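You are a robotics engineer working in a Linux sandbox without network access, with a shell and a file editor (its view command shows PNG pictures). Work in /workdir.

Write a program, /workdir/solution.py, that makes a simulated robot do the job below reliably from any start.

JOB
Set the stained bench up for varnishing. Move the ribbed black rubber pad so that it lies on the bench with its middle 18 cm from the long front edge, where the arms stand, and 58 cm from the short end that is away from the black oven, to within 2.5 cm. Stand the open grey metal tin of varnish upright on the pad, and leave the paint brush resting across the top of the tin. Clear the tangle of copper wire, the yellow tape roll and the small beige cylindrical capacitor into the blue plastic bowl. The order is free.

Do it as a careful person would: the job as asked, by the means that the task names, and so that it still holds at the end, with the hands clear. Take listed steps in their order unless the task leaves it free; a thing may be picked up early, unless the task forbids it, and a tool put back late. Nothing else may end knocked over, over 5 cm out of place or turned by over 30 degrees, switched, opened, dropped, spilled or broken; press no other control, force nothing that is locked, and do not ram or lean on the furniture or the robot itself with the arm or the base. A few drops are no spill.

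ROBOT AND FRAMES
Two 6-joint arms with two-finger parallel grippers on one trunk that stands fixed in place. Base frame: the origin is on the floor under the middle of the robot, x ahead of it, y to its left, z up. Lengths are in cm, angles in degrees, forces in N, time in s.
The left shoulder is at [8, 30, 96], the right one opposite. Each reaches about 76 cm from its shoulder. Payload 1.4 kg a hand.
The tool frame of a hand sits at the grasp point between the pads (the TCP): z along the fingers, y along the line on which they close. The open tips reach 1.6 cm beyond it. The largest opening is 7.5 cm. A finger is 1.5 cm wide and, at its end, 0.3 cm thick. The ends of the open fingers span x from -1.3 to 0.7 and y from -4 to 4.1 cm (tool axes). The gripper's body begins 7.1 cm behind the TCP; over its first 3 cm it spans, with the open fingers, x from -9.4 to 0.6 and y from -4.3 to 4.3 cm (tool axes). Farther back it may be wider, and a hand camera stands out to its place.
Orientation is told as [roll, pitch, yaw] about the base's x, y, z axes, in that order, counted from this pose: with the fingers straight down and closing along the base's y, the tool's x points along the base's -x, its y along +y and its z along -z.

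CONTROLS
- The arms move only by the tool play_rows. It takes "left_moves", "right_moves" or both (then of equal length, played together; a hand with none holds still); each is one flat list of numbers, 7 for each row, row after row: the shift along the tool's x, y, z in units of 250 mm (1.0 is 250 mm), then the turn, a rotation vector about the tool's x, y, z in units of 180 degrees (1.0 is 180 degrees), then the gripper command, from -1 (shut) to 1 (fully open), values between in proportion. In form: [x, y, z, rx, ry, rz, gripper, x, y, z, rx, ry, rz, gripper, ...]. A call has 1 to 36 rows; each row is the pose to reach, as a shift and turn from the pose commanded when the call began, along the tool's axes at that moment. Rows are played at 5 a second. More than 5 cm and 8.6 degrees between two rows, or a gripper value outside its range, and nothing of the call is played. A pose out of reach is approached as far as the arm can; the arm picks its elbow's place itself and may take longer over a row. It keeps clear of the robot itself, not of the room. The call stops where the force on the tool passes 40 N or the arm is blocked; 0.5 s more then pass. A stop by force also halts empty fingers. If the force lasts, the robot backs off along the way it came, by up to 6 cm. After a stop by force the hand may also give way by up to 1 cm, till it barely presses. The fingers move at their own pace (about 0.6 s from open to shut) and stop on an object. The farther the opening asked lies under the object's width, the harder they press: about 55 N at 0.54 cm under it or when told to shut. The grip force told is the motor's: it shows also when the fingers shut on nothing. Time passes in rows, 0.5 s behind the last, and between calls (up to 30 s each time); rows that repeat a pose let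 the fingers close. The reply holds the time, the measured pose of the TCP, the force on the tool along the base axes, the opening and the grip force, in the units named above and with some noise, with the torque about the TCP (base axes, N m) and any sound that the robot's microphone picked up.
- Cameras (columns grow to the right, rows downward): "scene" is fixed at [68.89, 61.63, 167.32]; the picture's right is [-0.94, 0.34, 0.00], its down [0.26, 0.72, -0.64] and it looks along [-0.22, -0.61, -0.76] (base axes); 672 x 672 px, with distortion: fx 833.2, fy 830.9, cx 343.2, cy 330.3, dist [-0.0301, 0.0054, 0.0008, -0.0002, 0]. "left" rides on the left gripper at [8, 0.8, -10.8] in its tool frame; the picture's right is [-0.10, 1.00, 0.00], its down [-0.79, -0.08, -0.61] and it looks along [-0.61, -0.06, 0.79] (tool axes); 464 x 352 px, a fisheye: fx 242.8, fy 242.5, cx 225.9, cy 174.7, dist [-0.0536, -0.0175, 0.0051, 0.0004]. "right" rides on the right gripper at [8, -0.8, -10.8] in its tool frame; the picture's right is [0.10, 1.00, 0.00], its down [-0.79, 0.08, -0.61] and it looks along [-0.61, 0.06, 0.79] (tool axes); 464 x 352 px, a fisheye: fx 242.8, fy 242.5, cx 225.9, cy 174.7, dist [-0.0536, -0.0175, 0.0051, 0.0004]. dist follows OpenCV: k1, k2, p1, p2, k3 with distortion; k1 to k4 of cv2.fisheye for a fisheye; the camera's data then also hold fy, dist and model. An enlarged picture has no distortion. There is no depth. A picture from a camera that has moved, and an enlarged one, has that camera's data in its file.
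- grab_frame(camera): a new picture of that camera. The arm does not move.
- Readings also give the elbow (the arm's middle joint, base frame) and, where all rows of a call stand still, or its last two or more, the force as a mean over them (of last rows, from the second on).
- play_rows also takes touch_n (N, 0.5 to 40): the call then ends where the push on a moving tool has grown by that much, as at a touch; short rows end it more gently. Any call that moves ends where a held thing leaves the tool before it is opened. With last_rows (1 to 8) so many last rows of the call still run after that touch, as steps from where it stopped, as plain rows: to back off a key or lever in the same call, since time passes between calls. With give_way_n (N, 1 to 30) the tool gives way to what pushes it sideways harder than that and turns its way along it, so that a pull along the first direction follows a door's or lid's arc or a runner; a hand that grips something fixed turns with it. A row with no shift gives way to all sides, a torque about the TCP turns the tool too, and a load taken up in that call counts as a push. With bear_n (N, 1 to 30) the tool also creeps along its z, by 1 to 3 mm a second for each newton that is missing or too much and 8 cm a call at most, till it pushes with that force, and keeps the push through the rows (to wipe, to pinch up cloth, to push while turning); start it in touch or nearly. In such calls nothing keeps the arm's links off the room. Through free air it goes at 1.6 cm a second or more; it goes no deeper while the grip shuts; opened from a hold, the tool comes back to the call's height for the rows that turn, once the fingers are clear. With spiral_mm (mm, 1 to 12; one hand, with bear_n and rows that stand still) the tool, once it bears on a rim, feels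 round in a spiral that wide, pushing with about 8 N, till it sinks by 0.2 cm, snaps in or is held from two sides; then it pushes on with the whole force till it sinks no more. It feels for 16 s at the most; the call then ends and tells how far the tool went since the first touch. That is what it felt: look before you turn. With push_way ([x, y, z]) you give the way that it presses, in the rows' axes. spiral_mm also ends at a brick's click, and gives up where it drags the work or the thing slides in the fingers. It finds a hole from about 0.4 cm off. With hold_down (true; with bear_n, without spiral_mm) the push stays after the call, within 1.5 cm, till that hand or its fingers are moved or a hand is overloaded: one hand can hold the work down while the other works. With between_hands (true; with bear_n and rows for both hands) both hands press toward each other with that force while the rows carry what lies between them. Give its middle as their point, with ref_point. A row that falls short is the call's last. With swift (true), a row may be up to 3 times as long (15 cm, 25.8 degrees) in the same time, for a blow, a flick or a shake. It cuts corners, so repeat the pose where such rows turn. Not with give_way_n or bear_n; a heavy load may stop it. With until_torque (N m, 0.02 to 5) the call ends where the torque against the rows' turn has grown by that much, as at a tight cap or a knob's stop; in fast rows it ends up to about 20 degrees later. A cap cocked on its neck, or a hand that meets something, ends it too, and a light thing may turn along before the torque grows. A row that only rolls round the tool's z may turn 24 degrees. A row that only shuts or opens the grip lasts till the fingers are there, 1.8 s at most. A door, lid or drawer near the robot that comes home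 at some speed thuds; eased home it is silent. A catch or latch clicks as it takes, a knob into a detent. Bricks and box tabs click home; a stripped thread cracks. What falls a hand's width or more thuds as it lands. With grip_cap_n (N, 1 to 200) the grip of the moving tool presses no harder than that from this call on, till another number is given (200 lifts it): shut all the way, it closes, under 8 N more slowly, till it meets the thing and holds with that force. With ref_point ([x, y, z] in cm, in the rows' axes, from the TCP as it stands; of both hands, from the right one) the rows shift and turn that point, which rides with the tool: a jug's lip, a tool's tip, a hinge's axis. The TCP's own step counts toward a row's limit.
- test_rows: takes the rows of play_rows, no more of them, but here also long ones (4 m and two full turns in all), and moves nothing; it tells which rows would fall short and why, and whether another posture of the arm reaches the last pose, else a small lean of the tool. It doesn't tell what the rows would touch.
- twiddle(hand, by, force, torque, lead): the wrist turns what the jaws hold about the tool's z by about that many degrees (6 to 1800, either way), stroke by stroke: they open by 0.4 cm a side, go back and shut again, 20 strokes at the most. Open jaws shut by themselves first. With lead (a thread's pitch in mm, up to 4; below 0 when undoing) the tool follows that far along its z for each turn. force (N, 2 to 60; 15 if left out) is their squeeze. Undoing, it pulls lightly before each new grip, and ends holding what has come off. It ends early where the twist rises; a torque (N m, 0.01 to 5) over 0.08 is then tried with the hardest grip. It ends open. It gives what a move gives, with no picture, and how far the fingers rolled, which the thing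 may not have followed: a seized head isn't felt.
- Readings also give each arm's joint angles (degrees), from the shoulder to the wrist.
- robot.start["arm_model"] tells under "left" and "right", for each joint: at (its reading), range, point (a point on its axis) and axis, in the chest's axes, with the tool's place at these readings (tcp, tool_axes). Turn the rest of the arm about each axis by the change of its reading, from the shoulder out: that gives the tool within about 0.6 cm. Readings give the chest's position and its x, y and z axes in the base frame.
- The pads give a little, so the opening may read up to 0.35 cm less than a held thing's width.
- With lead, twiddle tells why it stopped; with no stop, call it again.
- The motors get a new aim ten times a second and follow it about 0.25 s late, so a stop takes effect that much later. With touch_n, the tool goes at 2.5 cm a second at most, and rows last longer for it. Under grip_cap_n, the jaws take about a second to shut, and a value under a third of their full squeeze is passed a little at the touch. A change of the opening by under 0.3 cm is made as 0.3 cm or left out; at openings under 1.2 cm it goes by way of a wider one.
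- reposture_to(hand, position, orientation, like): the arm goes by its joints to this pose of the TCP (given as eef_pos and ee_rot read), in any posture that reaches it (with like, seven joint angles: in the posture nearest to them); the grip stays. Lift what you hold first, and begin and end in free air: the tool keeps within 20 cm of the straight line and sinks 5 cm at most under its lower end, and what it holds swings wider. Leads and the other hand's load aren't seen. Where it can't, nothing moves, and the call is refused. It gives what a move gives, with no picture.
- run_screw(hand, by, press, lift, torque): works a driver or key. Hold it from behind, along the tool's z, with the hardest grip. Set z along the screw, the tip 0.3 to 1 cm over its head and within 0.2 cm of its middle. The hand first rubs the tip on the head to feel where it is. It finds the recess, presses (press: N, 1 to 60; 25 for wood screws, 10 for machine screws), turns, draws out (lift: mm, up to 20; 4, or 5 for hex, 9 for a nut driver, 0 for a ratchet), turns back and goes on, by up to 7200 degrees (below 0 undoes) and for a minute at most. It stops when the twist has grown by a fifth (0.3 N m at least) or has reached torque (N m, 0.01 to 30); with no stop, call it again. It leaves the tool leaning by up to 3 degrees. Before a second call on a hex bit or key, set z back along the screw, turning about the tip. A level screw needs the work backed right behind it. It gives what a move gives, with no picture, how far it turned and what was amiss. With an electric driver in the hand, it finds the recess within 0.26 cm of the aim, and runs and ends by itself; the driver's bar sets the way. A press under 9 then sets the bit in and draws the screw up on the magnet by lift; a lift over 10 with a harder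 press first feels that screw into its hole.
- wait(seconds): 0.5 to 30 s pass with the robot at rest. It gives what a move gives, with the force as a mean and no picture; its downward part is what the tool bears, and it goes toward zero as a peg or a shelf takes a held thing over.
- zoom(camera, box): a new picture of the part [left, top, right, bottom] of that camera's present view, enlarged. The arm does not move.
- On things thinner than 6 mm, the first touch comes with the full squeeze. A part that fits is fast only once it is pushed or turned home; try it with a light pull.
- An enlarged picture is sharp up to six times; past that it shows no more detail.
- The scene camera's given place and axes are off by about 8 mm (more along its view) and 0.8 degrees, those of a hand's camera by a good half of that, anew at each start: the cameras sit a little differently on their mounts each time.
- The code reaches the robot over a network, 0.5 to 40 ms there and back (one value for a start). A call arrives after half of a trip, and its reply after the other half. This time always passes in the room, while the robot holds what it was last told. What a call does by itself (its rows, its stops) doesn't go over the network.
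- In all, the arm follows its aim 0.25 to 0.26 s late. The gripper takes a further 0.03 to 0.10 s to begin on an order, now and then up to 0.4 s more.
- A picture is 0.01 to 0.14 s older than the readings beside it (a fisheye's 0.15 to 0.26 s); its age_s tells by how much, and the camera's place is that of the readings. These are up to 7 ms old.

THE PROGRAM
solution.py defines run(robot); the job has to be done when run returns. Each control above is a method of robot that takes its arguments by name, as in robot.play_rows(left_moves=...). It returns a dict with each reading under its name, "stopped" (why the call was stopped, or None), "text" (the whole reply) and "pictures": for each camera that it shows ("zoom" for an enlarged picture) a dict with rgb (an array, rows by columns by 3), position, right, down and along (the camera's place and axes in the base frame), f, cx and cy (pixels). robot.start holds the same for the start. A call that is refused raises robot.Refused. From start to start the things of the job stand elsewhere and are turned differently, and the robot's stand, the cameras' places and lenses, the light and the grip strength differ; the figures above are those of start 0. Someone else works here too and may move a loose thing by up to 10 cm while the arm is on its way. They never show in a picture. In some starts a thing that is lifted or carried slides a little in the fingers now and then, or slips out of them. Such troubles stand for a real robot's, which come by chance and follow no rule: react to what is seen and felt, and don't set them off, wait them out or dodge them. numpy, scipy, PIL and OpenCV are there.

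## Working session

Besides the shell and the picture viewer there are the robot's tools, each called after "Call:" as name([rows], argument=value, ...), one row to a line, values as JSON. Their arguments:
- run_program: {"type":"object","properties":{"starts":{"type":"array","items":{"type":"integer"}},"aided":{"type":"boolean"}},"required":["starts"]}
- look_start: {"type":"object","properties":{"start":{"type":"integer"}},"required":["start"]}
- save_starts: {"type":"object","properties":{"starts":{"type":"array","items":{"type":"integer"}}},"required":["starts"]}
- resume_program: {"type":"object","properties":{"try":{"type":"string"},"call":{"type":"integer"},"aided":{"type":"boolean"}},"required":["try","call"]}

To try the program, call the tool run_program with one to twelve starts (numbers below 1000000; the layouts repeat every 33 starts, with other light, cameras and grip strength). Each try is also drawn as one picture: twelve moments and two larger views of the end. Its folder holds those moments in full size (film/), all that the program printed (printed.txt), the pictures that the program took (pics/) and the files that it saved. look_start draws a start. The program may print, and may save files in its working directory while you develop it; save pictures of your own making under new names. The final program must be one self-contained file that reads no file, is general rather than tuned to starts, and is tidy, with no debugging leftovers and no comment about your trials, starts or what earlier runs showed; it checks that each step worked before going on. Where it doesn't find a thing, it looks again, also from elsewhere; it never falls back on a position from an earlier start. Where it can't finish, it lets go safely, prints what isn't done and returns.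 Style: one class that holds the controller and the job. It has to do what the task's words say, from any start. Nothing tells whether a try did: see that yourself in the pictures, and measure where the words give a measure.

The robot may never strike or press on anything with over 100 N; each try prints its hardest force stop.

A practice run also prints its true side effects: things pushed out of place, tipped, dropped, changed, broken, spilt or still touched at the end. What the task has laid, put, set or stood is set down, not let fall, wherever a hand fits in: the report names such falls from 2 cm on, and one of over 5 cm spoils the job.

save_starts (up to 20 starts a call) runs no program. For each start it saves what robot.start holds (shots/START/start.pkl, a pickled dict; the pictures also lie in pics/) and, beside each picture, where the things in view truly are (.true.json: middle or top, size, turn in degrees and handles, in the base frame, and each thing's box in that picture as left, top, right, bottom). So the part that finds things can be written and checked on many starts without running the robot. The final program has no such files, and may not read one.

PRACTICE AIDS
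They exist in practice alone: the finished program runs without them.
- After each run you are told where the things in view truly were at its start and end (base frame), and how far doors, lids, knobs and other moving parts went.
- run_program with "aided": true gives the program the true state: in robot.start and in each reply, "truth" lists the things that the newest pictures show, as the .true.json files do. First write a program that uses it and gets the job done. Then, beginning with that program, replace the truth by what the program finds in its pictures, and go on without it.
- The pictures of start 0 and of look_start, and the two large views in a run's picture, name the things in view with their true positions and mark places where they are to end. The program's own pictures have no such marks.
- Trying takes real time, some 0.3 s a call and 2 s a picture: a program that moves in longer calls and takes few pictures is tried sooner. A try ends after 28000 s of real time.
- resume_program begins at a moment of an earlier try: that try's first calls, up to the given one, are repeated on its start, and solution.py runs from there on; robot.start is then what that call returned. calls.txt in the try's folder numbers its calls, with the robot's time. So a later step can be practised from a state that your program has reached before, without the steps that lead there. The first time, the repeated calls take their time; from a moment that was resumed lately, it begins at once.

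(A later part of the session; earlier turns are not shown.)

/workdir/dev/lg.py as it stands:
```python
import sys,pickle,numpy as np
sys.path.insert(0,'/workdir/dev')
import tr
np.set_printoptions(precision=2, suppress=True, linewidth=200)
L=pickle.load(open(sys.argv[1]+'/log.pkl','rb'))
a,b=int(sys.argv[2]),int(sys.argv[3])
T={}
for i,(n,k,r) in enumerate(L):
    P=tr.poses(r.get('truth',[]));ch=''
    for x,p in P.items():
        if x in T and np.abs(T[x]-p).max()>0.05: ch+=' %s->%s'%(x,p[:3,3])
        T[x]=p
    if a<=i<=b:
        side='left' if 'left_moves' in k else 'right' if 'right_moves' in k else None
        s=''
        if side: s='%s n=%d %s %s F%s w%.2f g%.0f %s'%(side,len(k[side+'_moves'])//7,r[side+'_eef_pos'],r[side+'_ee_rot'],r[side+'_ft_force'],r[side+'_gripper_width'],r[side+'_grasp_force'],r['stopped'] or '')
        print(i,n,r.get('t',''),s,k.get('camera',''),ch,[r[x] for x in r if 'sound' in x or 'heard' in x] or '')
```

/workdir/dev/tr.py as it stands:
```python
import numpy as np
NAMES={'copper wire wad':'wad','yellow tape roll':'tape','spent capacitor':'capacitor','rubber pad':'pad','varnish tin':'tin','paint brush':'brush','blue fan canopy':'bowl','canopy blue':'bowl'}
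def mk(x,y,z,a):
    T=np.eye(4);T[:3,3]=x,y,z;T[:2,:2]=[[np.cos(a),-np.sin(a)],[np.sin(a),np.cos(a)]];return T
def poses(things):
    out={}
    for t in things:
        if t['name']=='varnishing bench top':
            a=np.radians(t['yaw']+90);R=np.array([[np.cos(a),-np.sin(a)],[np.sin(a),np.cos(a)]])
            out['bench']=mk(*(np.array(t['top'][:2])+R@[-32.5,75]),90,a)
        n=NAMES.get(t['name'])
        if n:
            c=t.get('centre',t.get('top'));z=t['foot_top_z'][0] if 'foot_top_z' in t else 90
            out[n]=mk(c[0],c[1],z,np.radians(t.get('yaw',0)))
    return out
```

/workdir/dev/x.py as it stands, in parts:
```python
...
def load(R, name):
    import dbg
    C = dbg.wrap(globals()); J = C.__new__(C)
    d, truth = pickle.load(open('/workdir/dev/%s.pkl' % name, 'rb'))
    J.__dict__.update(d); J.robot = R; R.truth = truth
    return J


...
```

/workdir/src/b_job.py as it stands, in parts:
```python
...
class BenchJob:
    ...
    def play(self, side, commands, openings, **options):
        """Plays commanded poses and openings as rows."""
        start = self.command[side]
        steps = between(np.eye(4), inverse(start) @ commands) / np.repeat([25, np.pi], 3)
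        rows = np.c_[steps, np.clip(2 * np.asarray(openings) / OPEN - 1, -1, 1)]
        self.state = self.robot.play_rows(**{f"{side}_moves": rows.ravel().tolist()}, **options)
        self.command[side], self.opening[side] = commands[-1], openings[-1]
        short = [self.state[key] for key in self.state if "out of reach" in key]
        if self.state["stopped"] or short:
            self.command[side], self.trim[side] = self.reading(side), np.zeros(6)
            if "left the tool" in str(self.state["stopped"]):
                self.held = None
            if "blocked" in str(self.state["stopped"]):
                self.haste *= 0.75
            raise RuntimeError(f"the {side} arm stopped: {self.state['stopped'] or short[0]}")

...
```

Call:
run_program(starts=[228,233,238,248,296,234,243,261], aided=true)

```text
start 228: the program ran to its end; ended at 908 s after 558 calls; force stops 0; side effects: none; picture: runs/037_start228/film.png
truly, at the start (base frame, cm): copper wire wad middle [51.8, 4.7, 90.5], turned 110.0 degrees; canopy blue top [62.1, -11.2, 90.4], turned -171.0 degrees; yellow tape roll middle [37.8, 10.1, 90.9], turned 38.0 degrees; spent capacitor middle [38.0, 16.4, 92.7], turned 16.0 degrees; rubber pad middle [81.1, 10.3, 90.7], turned 180.0 degrees; varnishing bench top top [67.3, -5.0, 90.0], turned -90.0 degrees; varnish tin middle [57.3, 22.0, 93.7], turned -71.0 degrees; paint brush middle [57.1, 44.5, 90.9], turned -125.0 degrees; left varnishing bench drawer middle [54.6, 27.9, 77.8], slid to 0.0 (shut 0.0, open 41.5); right varnishing bench drawer middle [54.6, -37.9, 77.8], slid to 0.0 (shut 0.0, open 41.5); cotton rag middle [51.7, 55.2, 90.1], its own corners [[63.0, 46.3, 90.1], [60.8, 65.9, 90.1], [41.1,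 63.8, 90.1], [43.3, 44.2, 90.1]], 100% lying open; blue fan canopy middle [62.1, -11.2, 94.0], turned -171.0 degrees; drying oven door middle [53.8, -47.1, 114.4], turned to -0.0 degrees (shut 0.0, open 88.0)
truly, at the end (base frame, cm): canopy blue top [62.1, -11.3, 90.4], turned -172.0 degrees; yellow tape roll middle [65.2, -10.3, 92.4], turned 0.0 degrees; spent capacitor middle [61.9, -9.6, 93.1], turned 3.0 degrees; rubber pad middle [52.9, 11.9, 90.7], turned -167.0 degrees; varnishing bench top top [67.3, -5.0, 90.0], turned -90.0 degrees; varnish tin middle [53.5, 12.1, 95.1], turned -56.0 degrees; paint brush middle [55.4, 11.4, 99.6], turned 165.0 degrees
truly, parts that move: left varnishing bench drawer slides from 0 (shut) to 415 (open) mm: 0 at the start, 0 to 0 on the way, 0 at the end; right varnishing bench drawer slides from 0 (shut) to 415 (open) mm: 0 at the start, 0 to 0 on the way, 0 at the end; drying oven door turns from 0 (shut) to 88 (open) degrees: -0 at the start, -0 to -0 on the way, -0 at the end; drying oven timer dial turns from 0 (shut) to 270 (open) degrees: 0 at the start, 0 to 0 on the way, 0 at the end
#303 Setback: the left arm stopped: row 4 (row 4: the arm is stretched; short by 0.5 cm and 0.0 degrees)
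#470 Setback: the left arm stopped: stopped in row 7 (left hand): the held thing left the tool; the commanded #500 Setback: the left arm stopped: stopped in row 8 (left hand): the held thing left the tool; the commanded The bench is set up for varnishing.
cpu 193 calls 559

start 233: the program ran to its end; ended at 646 s after 379 calls; force stops 0; side effects: none; picture: runs/037_start233/film.png
truly, at the start (base frame, cm): copper wire wad middle [52.2, -4.7, 90.5], turned 101.0 degrees; yellow tape roll middle [36.6, -10.3, 90.9], turned 175.0 degrees; spent capacitor middle [39.6, 9.5, 92.7], turned -132.0 degrees; rubber pad middle [79.5, 5.2, 90.7], turned 180.0 degrees; varnishing bench top top [67.3, -15.0, 90.0], turned -90.0 degrees; varnish tin middle [50.4, 6.0, 93.7], turned -96.0 degrees; paint brush middle [46.2, 33.3, 90.8], turned -150.0 degrees; blue fan canopy middle [47.6, -23.9, 94.0], turned 114.0 degrees; cotton rag middle [51.7, 45.2, 90.1], its own corners [[63.0, 36.3, 90.1], [60.8, 55.9, 90.1], [41.1, 53.8, 90.1], [43.3, 34.2, 90.1]], 100% lying open; left varnishing bench drawer middle [54.6, 17.9, 77.8], slid to 0.0 (shut 0.0, open 41.5); right varnishing bench drawer middle [54.6, -47.9, 77.8], slid to 0.0 (shut 0.0, open 41.5)
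truly, at the end (base frame, cm): yellow tape roll middle [49.9, -24.3, 91.3], turned 175.0 degrees; spent capacitor middle [46.3, -27.1, 93.1], turned -130.0 degrees; rubber pad middle [52.7, 2.1, 90.7], turned -173.0 degrees; varnishing bench top top [67.3, -15.0, 90.0], turned -90.0 degrees; varnish tin middle [53.0, 2.0, 95.1], turned -87.0 degrees; paint brush middle [54.5, 1.3, 99.6], turned 159.0 degrees
truly, parts that move: left varnishing bench drawer slides from 0 (shut) to 415 (open) mm: 0 at the start, 0 to 0 on the way, 0 at the end; right varnishing bench drawer slides from 0 (shut) to 415 (open) mm: 0 at the start, 0 to 0 on the way, 0 at the end; drying oven door turns from 0 (shut) to 88 (open) degrees: -0 at the start, -0 to -0 on the way, -0 at the end
#49 Setback: the right arm stopped: stopped in row 6 (right hand): the held thing left the tool; the commandedThe bench is set up for varnishing.
cpu 154 calls 380

start 238: the program ran to its end; ended at 510 s after 290 calls; force stops 0; side effects: none; picture: runs/037_start238/film.png
truly, at the start (base frame, cm): copper wire wad middle [41.5, -40.6, 90.5], turned 77.0 degrees; canopy blue top [58.9, -40.6, 90.4], turned 156.0 degrees; yellow tape roll middle [44.9, -15.9, 90.9], turned 90.0 degrees; spent capacitor middle [55.5, -14.9, 92.7], turned -138.0 degrees; rubber pad middle [79.0, -20.3, 90.7], turned 180.0 degrees; varnishing bench top top [67.3, -30.0, 90.0], turned -90.0 degrees; varnish tin middle [73.5, 3.4, 93.7], turned 104.0 degrees; paint brush middle [45.5, 13.7, 90.8], turned -152.0 degrees; cotton rag middle [51.7, 30.2, 90.1], its own corners [[63.0, 21.3, 90.1], [60.8, 40.9, 90.1], [41.1, 38.8, 90.1], [43.3, 19.2, 90.1]], 100% lying open; right varnishing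 bench drawer middle [54.6, -62.9, 77.8], slid to 0.0 (shut 0.0, open 41.5); blue fan canopy middle [58.9, -40.6, 94.0], turned 156.0 degrees; left varnishing bench drawer middle [54.6, 2.9, 77.8], slid to 0.0 (shut 0.0, open 41.5); drying oven door middle [53.8, -72.1, 114.4], turned to -0.0 degrees (shut 0.0, open 88.0)
truly, at the end (base frame, cm): yellow tape roll middle [60.7, -41.8, 91.9], turned 73.0 degrees; spent capacitor middle [59.0, -38.2, 93.1], turned -180.0 degrees; rubber pad middle [53.2, -12.6, 90.7], turned 178.0 degrees; varnishing bench top top [67.3, -30.0, 90.0], turned -90.0 degrees; varnish tin middle [53.5, -13.3, 95.1], turned 95.0 degrees; paint brush middle [55.1, -12.7, 99.6], turned -152.0 degrees
truly, parts that move: right varnishing bench drawer slides from 0 (shut) to 415 (open) mm: 0 at the start, 0 to 0 on the way, 0 at the end; left varnishing bench drawer slides from 0 (shut) to 415 (open) mm: 0 at the start, 0 to 0 on the way, 0 at the end; drying oven door turns from 0 (shut) to 88 (open) degrees: -0 at the start, -0 to -0 on the way, -0 at the end
The bench is set up for varnishing.
cpu 104 calls 291

start 248: the program ran to its end; ended at 564 s after 362 calls; force stops 0; side effects: none; picture: runs/037_start248/film.png
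truly, at the start (base frame, cm): copper wire wad middle [35.2, -15.6, 90.5], turned 29.0 degrees; canopy blue top [63.9, -27.8, 90.4], turned -151.0 degrees; yellow tape roll middle [53.0, -11.0, 90.9], turned 110.0 degrees; spent capacitor middle [47.6, -8.0, 92.7], turned 77.0 degrees; rubber pad middle [75.2, -6.9, 90.7], turned 180.0 degrees; varnishing bench top top [62.3, -20.0, 90.0], turned -90.0 degrees; varnish tin middle [44.9, 6.5, 93.7], turned 8.0 degrees; paint brush middle [41.8, 28.9, 90.9], turned 35.0 degrees; cotton rag middle [46.7, 40.2, 90.1], its own corners [[58.0, 31.3, 90.1], [55.8, 50.9, 90.1], [36.1, 48.8, 90.1], [38.3, 29.2, 90.1]], 100% lying open; drying oven door middle [48.8, -62.1, 114.4], turned to -0.0 degrees (shut 0.0, open 88.0); left varnishing bench drawer middle [49.6, 12.9, 77.8], slid to 0.0 (shut 0.0, open 41.5); right varnishing bench drawer middle [49.6, -52.9, 77.8], slid to 0.0 (shut 0.0, open 41.5)
truly, at the end (base frame, cm): spent capacitor middle [64.1, -30.7, 93.1], turned 57.0 degrees; rubber pad middle [47.6, -2.0, 90.7], turned -164.0 degrees; varnishing bench top top [62.3, -20.0, 90.0], turned -90.0 degrees; varnish tin middle [48.1, -1.8, 95.1], turned 5.0 degrees; paint brush middle [47.4, -0.7, 99.6], turned -36.0 degrees
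truly, parts that move: drying oven door turns from 0 (shut) to 88 (open) degrees: -0 at the start, -0 to -0 on the way, -0 at the end; left varnishing bench drawer slides from 0 (shut) to 415 (open) mm: 0 at the start, 0 to 0 on the way, 0 at the end; right varnishing bench drawer slides from 0 (shut) to 415 (open) mm: 0 at the start, 0 to 0 on the way, 0 at the end
#282 Setback: no room to set the brush down
The bench is set up for varnishing.
cpu 111 calls 363

start 296: the program ran to its end; ended at 612 s after 357 calls; force stops 0; side effects: none; picture: runs/037_start296/film.png
truly, at the start (base frame, cm): copper wire wad middle [34.1, 4.1, 90.5], turned 4.0 degrees; canopy blue top [51.8, 6.3, 90.4], turned 31.0 degrees; yellow tape roll middle [37.0, 27.4, 90.9], turned 172.0 degrees; spent capacitor middle [33.1, 22.2, 92.7], turned -97.0 degrees; rubber pad middle [70.8, 12.1, 90.7], turned 180.0 degrees; varnishing bench top top [62.3, 10.0, 90.0], turned -90.0 degrees; varnish tin middle [68.3, 39.1, 93.7], turned 61.0 degrees; paint brush middle [38.7, 39.6, 90.8], turned 10.0 degrees; drying oven timer dial middle [47.3, -59.1, 106.6], turned to 0.0 degrees (shut 0.0, open 270.0); drying oven door middle [48.8, -32.1, 114.4], turned to -0.0 degrees (shut 0.0, open 88.0); blue fan canopy middle [51.8, 6.3, 94.0], turned 31.0 degrees; left varnishing bench drawer middle [49.6, 42.9, 77.8], slid to 0.0 (shut 0.0, open 41.5); right varnishing bench drawer middle [49.6, -22.9, 77.8], slid to 0.0 (shut 0.0, open 41.5)
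truly, at the end (base frame, cm): copper wire wad middle [54.0, 3.7, 90.9], turned 152.0 degrees; canopy blue top [51.8, 6.3, 90.4], turned 31.0 degrees; yellow tape roll middle [53.2, 8.4, 92.2], turned 49.0 degrees; spent capacitor middle [50.0, 4.1, 93.1], turned -109.0 degrees; rubber pad middle [48.3, 26.0, 90.7], turned -180.0 degrees; varnishing bench top top [62.3, 10.0, 90.0], turned -90.0 degrees; varnish tin middle [48.7, 25.8, 95.1], turned 62.0 degrees; paint brush middle [47.2, 25.6, 99.6], turned 11.0 degrees; drying oven timer dial middle [47.3, -59.1, 106.6], turned to 0.0 degrees (shut 0.0, open 270.0)
truly, parts that move: drying oven timer dial turns from 0 (shut) to 270 (open) degrees: 0 at the start, 0 to 0 on the way, 0 at the end; drying oven door turns from 0 (shut) to 88 (open) degrees: -0 at the start, -0 to -0 on the way, -0 at the end; left varnishing bench drawer slides from 0 (shut) to 415 (open) mm: 0 at the start, 0 to 0 on the way, 0 at the end; right varnishing bench drawer slides from 0 (shut) to 415 (open) mm: 0 at the start, 0 to 0 on the way, 0 at the end
The bench is set up for varnishing.
cpu 144 calls 358

start 234: the program ran to its end; ended at 894 s after 490 calls; force stops 0; side effects: varnish tin tipped; brush tipped; spilled 86 ml or g; something was spilt; picture: runs/037_start234/film.png
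truly, at the start (base frame, cm): copper wire wad middle [41.4, -16.3, 90.5], turned -146.0 degrees; canopy blue top [73.1, -26.5, 90.4], turned 140.0 degrees; yellow tape roll middle [45.8, -9.5, 90.9], turned -93.0 degrees; spent capacitor middle [47.9, -14.8, 92.7], turned 89.0 degrees; rubber pad middle [58.9, -9.6, 90.7], turned 180.0 degrees; varnishing bench top top [67.3, -25.0, 90.0], turned -90.0 degrees; varnish tin middle [69.3, 13.5, 93.7], turned 81.0 degrees; paint brush middle [49.2, 20.5, 90.8], turned -68.0 degrees; cotton rag middle [51.7, 35.2, 90.1], its own corners [[63.0, 26.3, 90.1], [60.8, 45.9, 90.1], [41.1, 43.8, 90.1], [43.3, 24.2, 90.1]], 100% lying open; left varnishing bench drawer middle [54.6, 7.9, 77.8], slid to 0.0 (shut 0.0, open 41.5); right varnishing bench drawer middle [54.6, -57.9, 77.8], slid to 0.0 (shut 0.0, open 41.5); blue fan canopy middle [73.1, -26.5, 94.0], turned 140.0 degrees
truly, at the end (base frame, cm): canopy blue top [73.2, -26.3, 90.4], turned 139.0 degrees; yellow tape roll middle [71.6, -27.2, 92.0], turned 15.0 degrees; rubber pad middle [53.1, -7.1, 90.7], turned -176.0 degrees; varnishing bench top top [67.3, -25.0, 90.0], turned -90.0 degrees; varnish tin middle [52.8, -15.7, 94.4], turned -4.0 degrees; paint brush middle [64.6, 14.4, 90.8], turned -18.0 degrees
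truly, parts that move: left varnishing bench drawer slides from 0 (shut) to 415 (open) mm: 0 at the start, 0 to 0 on the way, 0 at the end; right varnishing bench drawer slides from 0 (shut) to 415 (open) mm: 0 at the start, 0 to 0 on the way, 0 at the end; drying oven door turns from 0 (shut) to 88 (open) degrees: -0 at the start, -0 to -0 on the way, -0 at the end
#247 Setback: the brush is not where it was set down
#322 Setback: the tin is not where it was
#355 Setback: the tin or its place is not in sight
#381 Setback: the tin or its place is not in sight
#407 Setback: the tin or its place is not in sight
...
Not done: the tin is not in its place.
Not done: the brush is not in its place.
cpu 193 calls 491

start 243: the program ran to its end; ended at 561 s after 321 calls; force stops 0; side effects: none; picture: runs/037_start243/film.png
truly, at the start (base frame, cm): copper wire wad middle [46.1, -0.8, 90.5], turned 84.0 degrees; canopy blue top [74.3, -19.4, 90.4], turned -95.0 degrees; yellow tape roll middle [54.2, 5.5, 90.9], turned 101.0 degrees; spent capacitor middle [43.9, 4.0, 92.7], turned -5.0 degrees; rubber pad middle [79.8, 14.0, 90.7], turned 180.0 degrees; varnishing bench top top [72.3, -10.0, 90.0], turned -90.0 degrees; varnish tin middle [60.2, 23.5, 93.7], turned 17.0 degrees; paint brush middle [67.1, 35.6, 90.8], turned 10.0 degrees; left varnishing bench drawer middle [59.6, 22.9, 77.8], slid to 0.0 (shut 0.0, open 41.5); cotton rag middle [56.7, 50.2, 90.1], its own corners [[68.0, 41.3, 90.1], [65.8, 60.9, 90.1], [46.1, 58.8, 90.1], [48.3, 39.2, 90.1]], 100% lying open; right varnishing bench drawer middle [59.6, -42.9, 77.8], slid to 0.0 (shut 0.0, open 41.5); drying oven door middle [58.8, -52.1, 114.4], turned to -0.0 degrees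 (shut 0.0, open 88.0)
truly, at the end (base frame, cm): yellow tape roll middle [75.3, -23.2, 92.2], turned 19.0 degrees; spent capacitor middle [72.2, -20.8, 91.8], turned -68.0 degrees; rubber pad middle [58.1, 7.0, 90.7], turned 172.0 degrees; varnishing bench top top [72.3, -10.0, 90.0], turned -90.0 degrees; varnish tin middle [58.3, 6.8, 95.1], turned 8.0 degrees; paint brush middle [57.0, 6.8, 99.6], turned -11.0 degrees
truly, parts that move: left varnishing bench drawer slides from 0 (shut) to 415 (open) mm: 0 at the start, 0 to 0 on the way, 0 at the end; right varnishing bench drawer slides from 0 (shut) to 415 (open) mm: 0 at the start, 0 to 0 on the way, 0 at the end; drying oven door turns from 0 (shut) to 88 (open) degrees: -0 at the start, -0 to -0 on the way, -0 at the end
#35 Setback: the bench's edges could not be measured
The bench is set up for varnishing.
cpu 96 calls 322

start 261: the program ran to its end; ended at 723 s after 445 calls; force stops 0; side effects: none; picture: runs/037_start261/film.png
truly, at the start (base frame, cm): copper wire wad middle [51.8, 4.7, 90.5], turned 110.0 degrees; canopy blue top [62.1, -11.2, 90.4], turned -171.0 degrees; yellow tape roll middle [37.8, 10.1, 90.9], turned 38.0 degrees; spent capacitor middle [38.0, 16.4, 92.7], turned 16.0 degrees; rubber pad middle [81.1, 10.3, 90.7], turned 180.0 degrees; varnishing bench top top [67.3, -5.0, 90.0], turned -90.0 degrees; varnish tin middle [57.3, 22.0, 93.7], turned -71.0 degrees; paint brush middle [57.1, 44.5, 90.9], turned -125.0 degrees; left varnishing bench drawer middle [54.6, 27.9, 77.8], slid to 0.0 (shut 0.0, open 41.5); right varnishing bench drawer middle [54.6, -37.9, 77.8], slid to 0.0 (shut 0.0, open 41.5); cotton rag middle [51.7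, 55.2, 90.1], its own corners [[63.0, 46.3, 90.1], [60.8, 65.9, 90.1], [41.1, 63.8, 90.1], [43.3, 44.2, 90.1]], 100% lying open; blue fan canopy middle [62.1, -11.2, 94.0], turned -171.0 degrees; drying oven door middle [53.8, -47.1, 114.4], turned to -0.0 degrees (shut 0.0, open 88.0)
truly, at the end (base frame, cm): copper wire wad middle [63.3, -13.4, 90.9], turned 136.0 degrees; canopy blue top [61.5, -11.0, 90.4], turned -170.0 degrees; yellow tape roll middle [64.7, -10.7, 91.8], turned 24.0 degrees; spent capacitor middle [59.8, -10.6, 91.8], turned -85.0 degrees; rubber pad middle [53.0, 11.1, 90.7], turned -173.0 degrees; varnishing bench top top [67.3, -5.0, 90.0], turned -90.0 degrees; varnish tin middle [53.2, 10.9, 95.1], turned -69.0 degrees; paint brush middle [55.4, 10.4, 99.6], turned 170.0 degrees
truly, parts that move: left varnishing bench drawer slides from 0 (shut) to 415 (open) mm: 0 at the start, 0 to 0 on the way, 0 at the end; right varnishing bench drawer slides from 0 (shut) to 415 (open) mm: 0 at the start, 0 to 0 on the way, 0 at the end; drying oven door turns from 0 (shut) to 88 (open) degrees: -0 at the start, -0 to -0 on the way, -0 at the end
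#297 Setback: the pad has been moved
The bench is set up for varnishing.
cpu 150 calls 446
```

```bash
cd /workdir; awk '/PLAN tin/&&!n{n=NR} {a[NR]=$0} END{for(i=n;i<=NR&&i<n+90;i++) print a[i]}' runs/037_start234/out.txt | cut -c1-170
```

```text
#167 PLAN tin pad () 3.3 left at [-2.26 -3.72  7.15] lean 54 q [-17.  48.  53.  22.  10.   8.] spare 3.0 0.1s
#173 look left cam [ 54.  19. 102.] 13/13  err [ 0.32  0.4  -1.57] [ 1.12  3.42 -1.43]
#173 track tin 0.22 0.19 terr [ 0.11 -0.24  0.  ]
     settle [ 0.11 -0.36 -0.98] -> [ 0.02  0.05 -0.15] 0.4 deg 1 trim [ 0.1  -0.32 -0.58] F [0.5, 0.1, 1.9] w 3.6
     by things [ 0.25  0.01 -0.19]
#177 look left cam [ 55.  18. 100.] 10/10 NOT REGISTERED err [ 0.57  0.41 -1.77] [ 1.12  3.42 -1.43]
#177 track tin 0.02 0.24 terr [ 0.13 -0.25  0.  ]
     settle [-0.01  0.03 -0.31] -> [-0.05  0.17  0.05] 0.1 deg 4 trim [ 0.01 -0.17 -0.2 ] F [8.3, -2.5, 2.4] w 3.6
     settle [ 0.14 -0.15 -0.18] -> [-0.04 -0.05  0.11] 0.3 deg 1 trim [ 0.14 -0.3  -0.36] F [-7.5, 2.7, -0.7] w 3.6
     settle [ 0.27 -0.04  1.29] -> [0.03 0.04 0.34] 0.7 deg 1 trim [ 0.38 -0.33  0.81] F [4.8, -0.4, 0.8] w 0.5
     by things [0. 0. 0.]
#189 look left cam [56. 17. 99.] 0/0 NOT REGISTERED err [ 0.57  0.41 -1.77] [ 1.12  3.42 -1.43]
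#189 fit_held 0 [0. 0. 0.] [0. 0. 0.]
#189 place 1.7 [52.79 -7.59 95.05] lean 54 tilt 0 low 91.4 room 5.7
     by things [0. 0. 0.]
#194 look left cam [ 40.  -2. 102.] 0/0 NOT REGISTERED err [ 0.57  0.41 -1.77] [ 1.12  3.42 -1.43]
#195 fit_held 0 [0. 0. 0.] [0. 0. 0.]
     settle [ 0.2  -0.35 -0.31] -> [ 0.02  0.   -0.13] 0.2 deg 4 trim [ 0.4  -0.4   0.73] F [-1.2, 0.0, -0.8] w 0.43
     settle [-0.07  0.08 -0.9 ] -> [-0.08  0.13 -0.76] 1.2 deg 3 trim [ 0.25 -0.21 -1.59] F [-2.7, 2.1, 5.5] w 0.43
     by things [-0.7   0.95 -0.07]
#208 look left cam [ 38.  -0. 102.] 0/0 NOT REGISTERED err [-0.13  1.36 -1.83] [ 1.12  3.42 -1.43]
#208 track tin 0.04 0.22 terr [-1.19  0.06  0.  ]
#208 PLAN brush tin () 5.8 left at [-3.68  0.    1.83] lean 43 q [ 1. 19. 98. 40. 40. 61.] spare 13.4 0.5s
#212 look left cam [ 44.  38. 101.] 93/93  err [ 0.16 -0.17 -0.56] [-1.48  3.26 -1.46]
#212 track brush 0.11 0.23 terr [-0.09  0.42  0.1 ]
     settle [-0.02 -0.02 -0.85] -> [ 0.01 -0.1   0.09] 0.6 deg 1 trim [-0.02 -0.02 -0.47] F [1.4, 1.4, 2.1] w 4.82
#216 look left cam [44. 38. 97.] 137/143  err [ 0.2   0.02 -0.52] [-1.51  3.36 -1.32]
#216 track brush 0.07 0.24 terr [-0.12  0.47  0.1 ]
     settle [-0.08 -0.19 -0.13] -> [-0.05 -0.07  0.18] 0.4 deg 1 trim [-0.09 -0.19 -0.58] F [-2.8, 0.9, 1.1] w 4.82
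     settle [-0.09 -0.02  0.03] -> [-0.09 -0.02  0.03] 0.2 deg 0 trim [-0.09 -0.19 -0.58] F [-0.1, 1.3, 2.0] w 4.82
     settle [0.39 0.1  1.33] -> [-0.03 -0.1   0.18] 0.5 deg 1 trim [ 0.26 -0.1   0.61] F [5.1, 0.3, -2.0] w 2.23
#224 look left cam [44. 37. 96.] 120/125  err [ 0.19 -0.07 -0.66] [-1.39  3.55 -1.56]
#224 fit_held None [0. 0. 0.] [0. 0. 0.]
#224 place 1.1 [ 52.32  -7.24 100.01] lean 43 tilt 0 low 99.2 room 1.0
#230 look left cam [ 42.   8. 106.] 20/21  err [ 0.38  0.84 -1.29] [ 2.42  2.91 -1.71]
#231 fit_held 0 [0. 0. 0.] [0. 0. 0.]
#231 track tin 0.87 0.01 terr [0.32 4.22 2.1 ]
     settle [ 0.04 -0.44 -0.22] -> [ 0.05  0.01 -0.07] 0.3 deg 7 trim [ 0.1  -0.3   0.24] F [1.6, -0.4, 0.8] w 2.23
     settle [-0.5   0.34  0.01] -> [-0.09  0.07 -0.08] 0.7 deg 2 trim [-0.59  0.2   0.18] F [-1.0, 0.8, -2.2] w 2.23
     by things [0. 0. 0.]
#246 look left cam [ 40.   9. 109.] 0/0 NOT REGISTERED err [ 0.38  0.84 -1.29] [ 2.42  2.91 -1.71]
#246 track brush None -0.13 terr [-3.73 -5.42  9.8 ]
#247 track brush None -0.21 terr [-3.73 -5.42  9.8 ]
#247 Setback: the brush is not where it was set down
#250 INSPECT
#260 search tin 0.01 tin [ 52.73 -17.05  90.  ] 0.3s
#260 search pad 0.09 pad [53.02 -8.98 90.  ] 0.5s
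#260 search brush 0.15 brush [55.31 -2.78 90.  ] 1.5s
     by things [-0.16 -0.05 -0.23]
#264 look right cam [ 58. -26. 117.] 0/0 NOT REGISTERED err [-0.5  -0.79 -0.29] [-2.59 -0.09  0.96]
#270 look left cam [ 48.   0. 126.] 19/19  err [ 0.65  0.47 -1.96] [ 3.85  2.79 -1.94]
#270 in bowl {'capacitor', 'tape'}
#270 search wad -0.02 wad [63.43 -2.33 90.  ] 0.5s
goal err [-0.35  0.13  0.  ] length 94.5
   bowl [-0.05 -1.2   0.  ] 
   tape cleared
   tin [0.62 7.62 2.3 ] 
   pad [-0.08 -1.87  0.  ] 156
   brush [-0.49 -1.68  0.9 ] 354
   wad cleared
   capacitor cleared
#270 PLAN brush tin () 9.8 left at [-8.53  0.    1.91] lean 34 q [-37.  28.  84.  30.  -7. -14.] spare 9.5 0.5s
#274 look left cam [ 34.   8. 104.] 53/56  err [ 0.12  0.72 -1.07] [ 2.59  2.57 -1.93]
#274 track brush 2.63 0.06 terr [ 1.17 -1.01  0.9 ]
#274 track pad 4.25 0.26 terr [-0.13 -0.32  0.  ]
#274 PLAN brush tin () 9.3 left at [-8.63  0.    1.86] lean 40 q [-38.  29.  88.  22. -12. -16.] spare 10.3 0.4s
#278 look left cam [ 35.   7. 102.] 43/46  err [ 0.31  0.91 -1.2 ] [ 2.78  2.7  -1.75]
#278 track brush 1.18 0.03 terr [ 0.11 -0.66  0.9 ]
#278 track tin 2.45 -0.03 terr [-1.81  7.99  2.3 ]
#278 PLAN tin pad ()  0.4s
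#278 PLAN tin pad ('brush',) 1.3 right at [-3.4   2.71  7.05] lean 36 q [ 28.  26.  76.  43. -14. -16.] spare 7.3 0.2s
#278 PLAN brush bench () 11.3 left at [-8.68  0.    1.83] lean 43 q [-39.  24.  96.  15. -14. -16.] spare 12.7 0.5s
#282 look left cam [ 34.   8. 101.] 37/39  err [ 0.39  0.9  -1.35] [ 2.92  2.65 -1.69]
#282 track brush 0.69 0.02 terr [ 0.53 -0.62  0.9 ]
     settle [ 0.11 -0.02 -0.97] -> [-0.1  -0.01 -0.09] 0.3 deg 1 trim [ 0.1  -0.02 -0.57] F [0.3, 0.5, 1.9] w 5.9
#286 look left cam [35.  7. 97.] 33/35  err [ 0.36  0.76 -1.31] [ 2.97  2.53 -1.89]
#286 track brush 0.46 -0.01 terr [ 0.11 -0.51  0.9 ]
     settle [-0.2   0.08 -0.15] -> [-0.01 -0.04  0.19] 0.2 deg 6 trim [-0.04  0.    0.43] F [-0.8, 0.1, -3.5] w 5.9
     settle [ 0.02  0.09 -1.15] -> [ 0.04  0.03 -0.03] 0.4 deg 1 trim [-0.03  0.08 -0.61] F [-0.9, -0.5, 2.2] w 5.9
     settle [ 0.23 -0.3   1.95] -> [ 0.09 -0.05  0.42] 0.9 deg 1 trim [ 0.18 -0.19  1.15] F [-0.5, 1.0, -3.0] w 2.99
#300 look left cam [36.  7. 96.] 41/41  err [ 0.31  0.81 -1.45] [ 2.96  2.7  -1.77]
#300 fit_held 6.334905706283083 [2.74 0.21 1.56] [-1.06 16.7  -2.53]
#300 place 2.3 [65.8  13.47 91.11] lean 43 tilt 0 low 90.3 room 2.3
#304 look left cam [44. 22. 97.] 68/77  err [ 0.34  0.19 -1.35] [ 0.74  3.06 -1.81]
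     settle [ 0.41  0.06 -0.52] -> [-0.05  0.05 -0.03] 0.2 deg 2 trim [ 0.64 -0.06  0.45] F [-6.0, 2.4, -1.9] w 2.95
     settle [-0.3  -0.02 -0.68] -> [-0.31  0.1  -0.22] 0.9 deg 3 trim [-0.12 -0.02 -0.59] F [-1.5, 1.1, 0.5] w 2.95
#316 look left cam [42. 23. 99.] 72/83  err [ 0.3   0.15 -1.38] [ 0.76  3.01 -1.57]
#316 track brush 0.72 0.21 terr [-0.09 -0.2   0.2 ]
#316 PLAN tin pad () 1.3 right at [-3.4   2.71  7.05] lean 36 q [ 28.  26.  76.  43. -14. -16.] spare 7.3 0.3s
#321 look right cam [ 39. -17. 110.] 60/62  err [-0.04 -0.64  0.06] [-2.23 -0.8   0.72]
```

View /workdir/runs/037_start234/film.png

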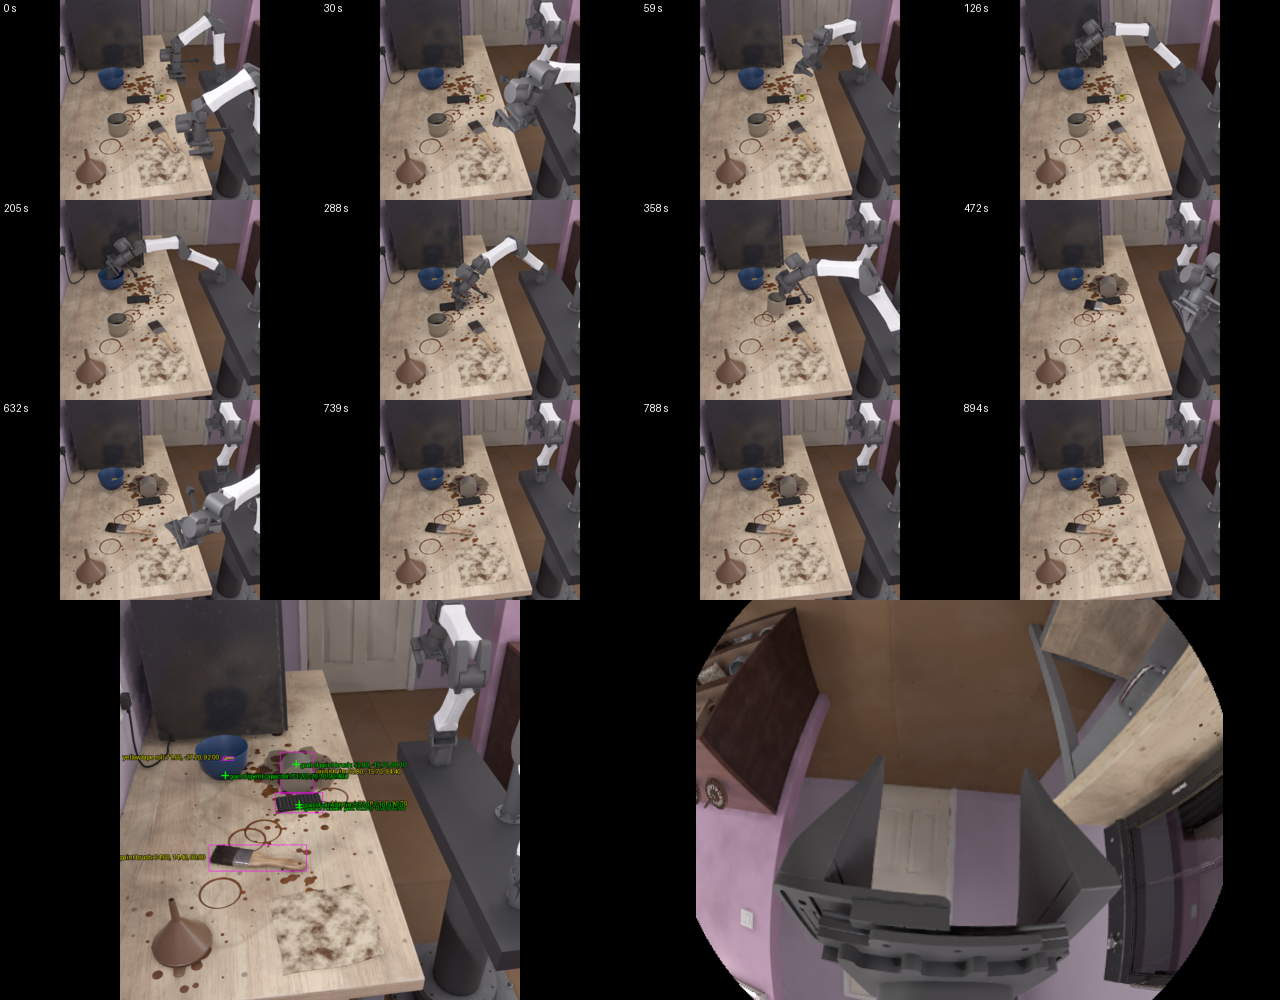

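```bash
cd /workdir; python3 dev/lg.py runs/037_start234 192 246 | cut -c1-200 | sed 's/play_rows //'; python3 - <<'EOF'
import pickle
L=pickle.load(open('/workdir/runs/037_start234/log.pkl','rb'))
for i in (195,204,205,206,208,212,216,224,226,227,228,229,230,231,232,240,243,244,246):
    print(i,[(t['name'][:7],t['centre'],t.get('tilt'),t.get('yaw')) for t in L[i][2].get('truth',[]) if t['name'] in('varnish tin','paint brush')])
EOF
```

```text
192 361.3 left n=14 [49.4, -11.12, 103.78] [3.4, -58.0, -36.4] F[-0.3, 2.0, -3.1] w0.43 g55    tin->[53.3 -6.7 94. ] 
193 wait 362.4    
194 grab_frame   left  
195 zoom   scene  
196 366.3 left n=7 [49.43, -11.15, 101.81] [3.3, -57.6, -36.4] F[3.6, -3.9, 0.2] w0.43 g55    tin->[53.2 -6.8 92. ] 
197 367.0 left n=1 [49.45, -11.35, 102.08] [1.4, -58.1, -34.6] F[-0.4, 1.8, -1.9] w0.43 g55    tin->[53.2 -7.1 92.4] 
198 367.8 left n=1 [49.58, -11.58, 101.8] [1.5, -57.8, -34.7] F[0.3, -0.8, -1.7] w0.43 g55    tin->[53.4 -7.2 92.1] 
199 368.5 left n=1 [49.63, -11.47, 101.75] [1.7, -57.7, -34.8] F[-2.8, 2.9, -1.4] w0.43 g55    
200 369.3 left n=1 [49.61, -11.5, 101.63] [1.7, -57.6, -34.9] F[-1.2, 0.0, -0.8] w0.43 g56    tin->[53.4 -7.2 92. ] 
201 371.4 left n=8 [49.77, -11.62, 100.85] [1.5, -58.0, -34.7] F[-1.6, 0.2, 3.0] w0.43 g55    tin->[53.5 -7.4 91.2] 
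202 372.1 left n=1 [49.76, -11.6, 100.81] [1.6, -58.3, -34.7] F[-0.3, 0.9, 3.1] w0.43 g55    
203 372.9 left n=1 [49.74, -11.63, 100.76] [1.8, -58.6, -35.1] F[1.6, -4.1, 7.8] w0.43 g55    pad->[53.1 -7.1 90. ] 
204 373.6 left n=1 [49.78, -11.67, 100.71] [1.7, -58.6, -35.1] F[-2.7, 2.1, 5.5] w0.43 g54    tin->[53.6 -7.5 91.2] 
205 375.4 left n=4 [50.21, -11.8, 100.17] [1.7, -59.1, -35.0] F[-1.0, 0.9, 1.2] w3.02 g0    tin->[54.3 -7.8 91.4] 
206 377.9 left n=10 [48.04, -10.07, 103.65] [2.7, -57.4, -35.9] F[-0.6, 0.4, -3.4] w3.02 g0    tin->[54.2 -7.9 91.4] 
207 wait 379.0    
208 grab_frame   left  
209 385.0 left n=20 [47.04, 25.36, 100.12] [3.1, -44.6, -68.8] F[4.2, -0.2, 2.3] w3.02 g0    
210 386.2 left n=2 [47.06, 25.36, 100.11] [3.4, -44.6, -69.3] F[3.1, 0.3, 1.5] w4.82 g0    
211 wait 387.2    
212 grab_frame   left  
213 389.8 left n=9 [47.17, 25.74, 96.5] [4.9, -43.6, -70.4] F[0.8, -0.1, 3.5] w4.82 g0    
214 390.9 left n=1 [47.14, 25.82, 95.56] [5.4, -42.3, -71.1] F[1.4, 1.4, 2.1] w4.82 g0    
215 wait 391.9    
216 grab_frame   left  
217 393.2 left n=2 [47.3, 25.42, 94.81] [6.0, -42.4, -71.7] F[0.4, 1.1, 2.0] w4.82 g0    
218 393.9 left n=1 [47.27, 25.3, 94.5] [5.3, -42.4, -71.2] F[-2.8, 0.9, 1.1] w4.82 g0    
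219 395.9 left n=7 [47.64, 24.4, 92.32] [5.1, -42.8, -71.2] F[-0.1, 1.3, 2.0] w4.82 g0    
220 398.4 left n=8 [47.64, 24.34, 92.25] [4.9, -42.8, -71.0] F[1.6, 1.3, 2.4] w2.23 g54    
221 400.6 left n=8 [47.16, 24.48, 93.41] [2.6, -41.9, -69.5] F[-0.4, 0.1, -3.6] w2.23 g54    brush->[48.7 20.6 90.8] 
222 401.5 left n=1 [47.58, 24.68, 94.56] [4.5, -42.4, -70.5] F[5.1, 0.3, -2.0] w2.23 g54    brush->[49.1 20.6 92. ] 
223 wait 402.5    brush->[49.1 20.6 92.1] 
224 grab_frame   left  
225 405.3 left n=8 [50.29, 19.86, 96.77] [5.3, -42.7, -67.3] F[-2.6, -0.2, -1.5] w2.23 g54    brush->[52.1 16.3 93.9] 
226 407.6 left n=9 [53.07, 11.38, 99.61] [5.9, -43.4, -61.5] F[-8.2, 2.9, -4.9] w2.23 g55    brush->[55.4  8.4 96.3] 
227 410.0 left n=9 [51.94, 3.78, 102.11] [6.0, -43.7, -54.6] F[-6.1, 4.3, -4.6] w2.23 g54    tin->[54.2 -8.4 90.9] brush->[54.9  1.5 98.3] 
228 412.1 left n=8 [48.79, -2.89, 104.18] [4.5, -44.3, -50.6] F[-8.6, 7.2, -5.9] w2.23 g54    tin->[ 53.1 -12.3  89.3] brush->[ 52.   -5.  100.3] 
229 wait 413.1    
230 grab_frame   left  
231 zoom   scene  
232 415.9 left n=2 [49.11, -4.08, 103.33] [1.0, -46.4, -47.6] F[4.6, -2.6, 3.8] w2.23 g55    tin->[ 52.7 -15.7  89.2] brush->[ 52.4  -6.1 100. ] 
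233 416.7 left n=1 [49.02, -4.38, 103.31] [0.5, -46.6, -47.2] F[-1.1, 2.1, -0.4] w2.23 g55    brush->[ 52.3  -6.4 100.1] 
234 417.4 left n=1 [49.05, -4.51, 102.93] [0.4, -46.4, -47.2] F[-3.1, 2.9, -1.5] w2.23 g55    brush->[52.3 -6.6 99.6] 
235 418.3 left n=1 [49.23, -4.7, 102.78] [0.6, -47.0, -47.3] F[-1.9, 1.7, -1.9] w2.23 g54    brush->[52.5 -6.8 99.5] 
236 419.0 left n=1 [49.23, -4.66, 102.82] [0.6, -47.0, -47.3] F[0.5, 0.3, -1.0] w2.23 g55    
237 419.8 left n=1 [49.14, -4.53, 103.38] [0.7, -46.7, -47.3] F[-4.0, 3.2, -2.3] w2.23 g55    brush->[ 52.4  -6.6 100.1] 
238 420.5 left n=1 [49.14, -4.46, 103.31] [0.6, -46.6, -47.2] F[5.2, -5.7, 2.5] w2.23 g55    brush->[ 52.4  -6.6 100. ] 
239 421.3 left n=1 [49.1, -4.53, 103.18] [0.6, -46.5, -47.3] F[1.6, -0.4, 0.8] w2.23 g54    brush->[52.4 -6.6 99.9] 
240 423.4 left n=8 [49.69, -4.91, 101.56] [1.3, -47.7, -47.5] F[6.0, -3.0, 1.8] w2.23 g55    tin->[ 52.7 -15.7  89.1] brush->[53.  -7.  98.1] 
241 424.1 left n=1 [49.46, -4.78, 101.64] [1.1, -47.6, -47.5] F[7.3, -4.8, 2.8] w2.23 g55    tin->[ 52.6 -15.7  89.2] brush->[52.8 -6.9 98.2] 
242 424.9 left n=1 [49.28, -4.64, 101.65] [0.8, -47.4, -47.3] F[-1.0, 0.8, -2.2] w2.23 g56    tin->[ 52.5 -15.7  89.3] brush->[52.6 -6.8 98.3] 
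243 426.6 left n=4 [48.89, -4.39, 101.34] [0.6, -46.1, -47.5] F[0.8, -0.9, 0.0] w3.85 g0    tin->[ 52.8 -15.7  89.1] brush->[55.8 -1.1 89.1] 
244 429.2 left n=10 [46.74, -2.49, 107.24] [0.0, -44.9, -47.1] F[0.5, -1.2, -2.1] w3.85 g0    
245 wait 430.2    
246 grab_frame   left  
195 [('varnish', [53.3, -6.7, 98.7], 10, 74.0), ('paint b', [49.2, 20.5, 90.8], 1, -68.0)]
204 [('varnish', [53.6, -7.5, 95.9], 11, 74.0), ('paint b', [49.2, 20.5, 90.8], 1, -68.0)]
205 [('varnish', [54.3, -7.8, 95.1], 0, 70.0), ('paint b', [49.2, 20.5, 90.8], 1, -68.0)]
206 [('varnish', [54.2, -7.9, 95.1], 0, 68.0), ('paint b', [49.2, 20.5, 90.8], 1, -68.0)]
208 [('varnish', [54.2, -7.9, 95.1], 0, 68.0), ('paint b', [49.2, 20.5, 90.8], 1, -68.0)]
212 [('varnish', [54.2, -7.9, 95.1], 0, 68.0), ('paint b', [49.2, 20.5, 90.8], 1, -68.0)]
216 [('varnish', [54.2, -7.9, 95.1], 0, 68.0), ('paint b', [49.2, 20.5, 90.8], 1, -68.0)]
224 [('varnish', [54.2, -7.9, 95.1], 0, 68.0), ('paint b', [49.1, 20.6, 93.1], 1, -69.0)]
226 [('varnish', [54.2, -7.9, 95.1], 0, 68.0), ('paint b', [55.4, 8.4, 97.6], 3, -59.0)]
227 [('varnish', [54.2, -8.4, 95.4], 8, 68.0), ('paint b', [54.9, 1.5, 99.8], 4, -51.0)]
228 [('varnish', [53.1, -12.3, 95.8], 50, 67.0), ('paint b', [52.0, -5.0, 101.7], 4, -49.0)]
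229 [('varnish', [53.1, -12.3, 95.8], 50, 67.0), ('paint b', [52.0, -5.0, 101.8], 4, -49.0)]
230 [('varnish', [53.1, -12.3, 95.8], 50, 67.0), ('paint b', [52.0, -5.0, 101.8], 4, -49.0)]
231 [('varnish', [53.1, -12.3, 95.8], 50, 67.0), ('paint b', [52.0, -5.0, 101.8], 4, -49.0)]
232 [('varnish', [52.7, -15.7, 94.5], 90, -6.0), ('paint b', [52.4, -6.1, 100.9], 1, -48.0)]
240 [('varnish', [52.7, -15.7, 94.4], 90, -6.0), ('paint b', [53.0, -7.0, 99.2], 1, -48.0)]
243 [('varnish', [52.8, -15.7, 94.4], 90, -4.0), ('paint b', [55.8, -1.1, 91.4], 158, -18.0)]
244 [('varnish', [52.8, -15.7, 94.4], 90, -4.0), ('paint b', [55.8, -1.1, 91.4], 158, -18.0)]
246 [('varnish', [52.8, -15.7, 94.4], 90, -4.0), ('paint b', [55.8, -1.1, 91.4], 158, -18.0)]
```

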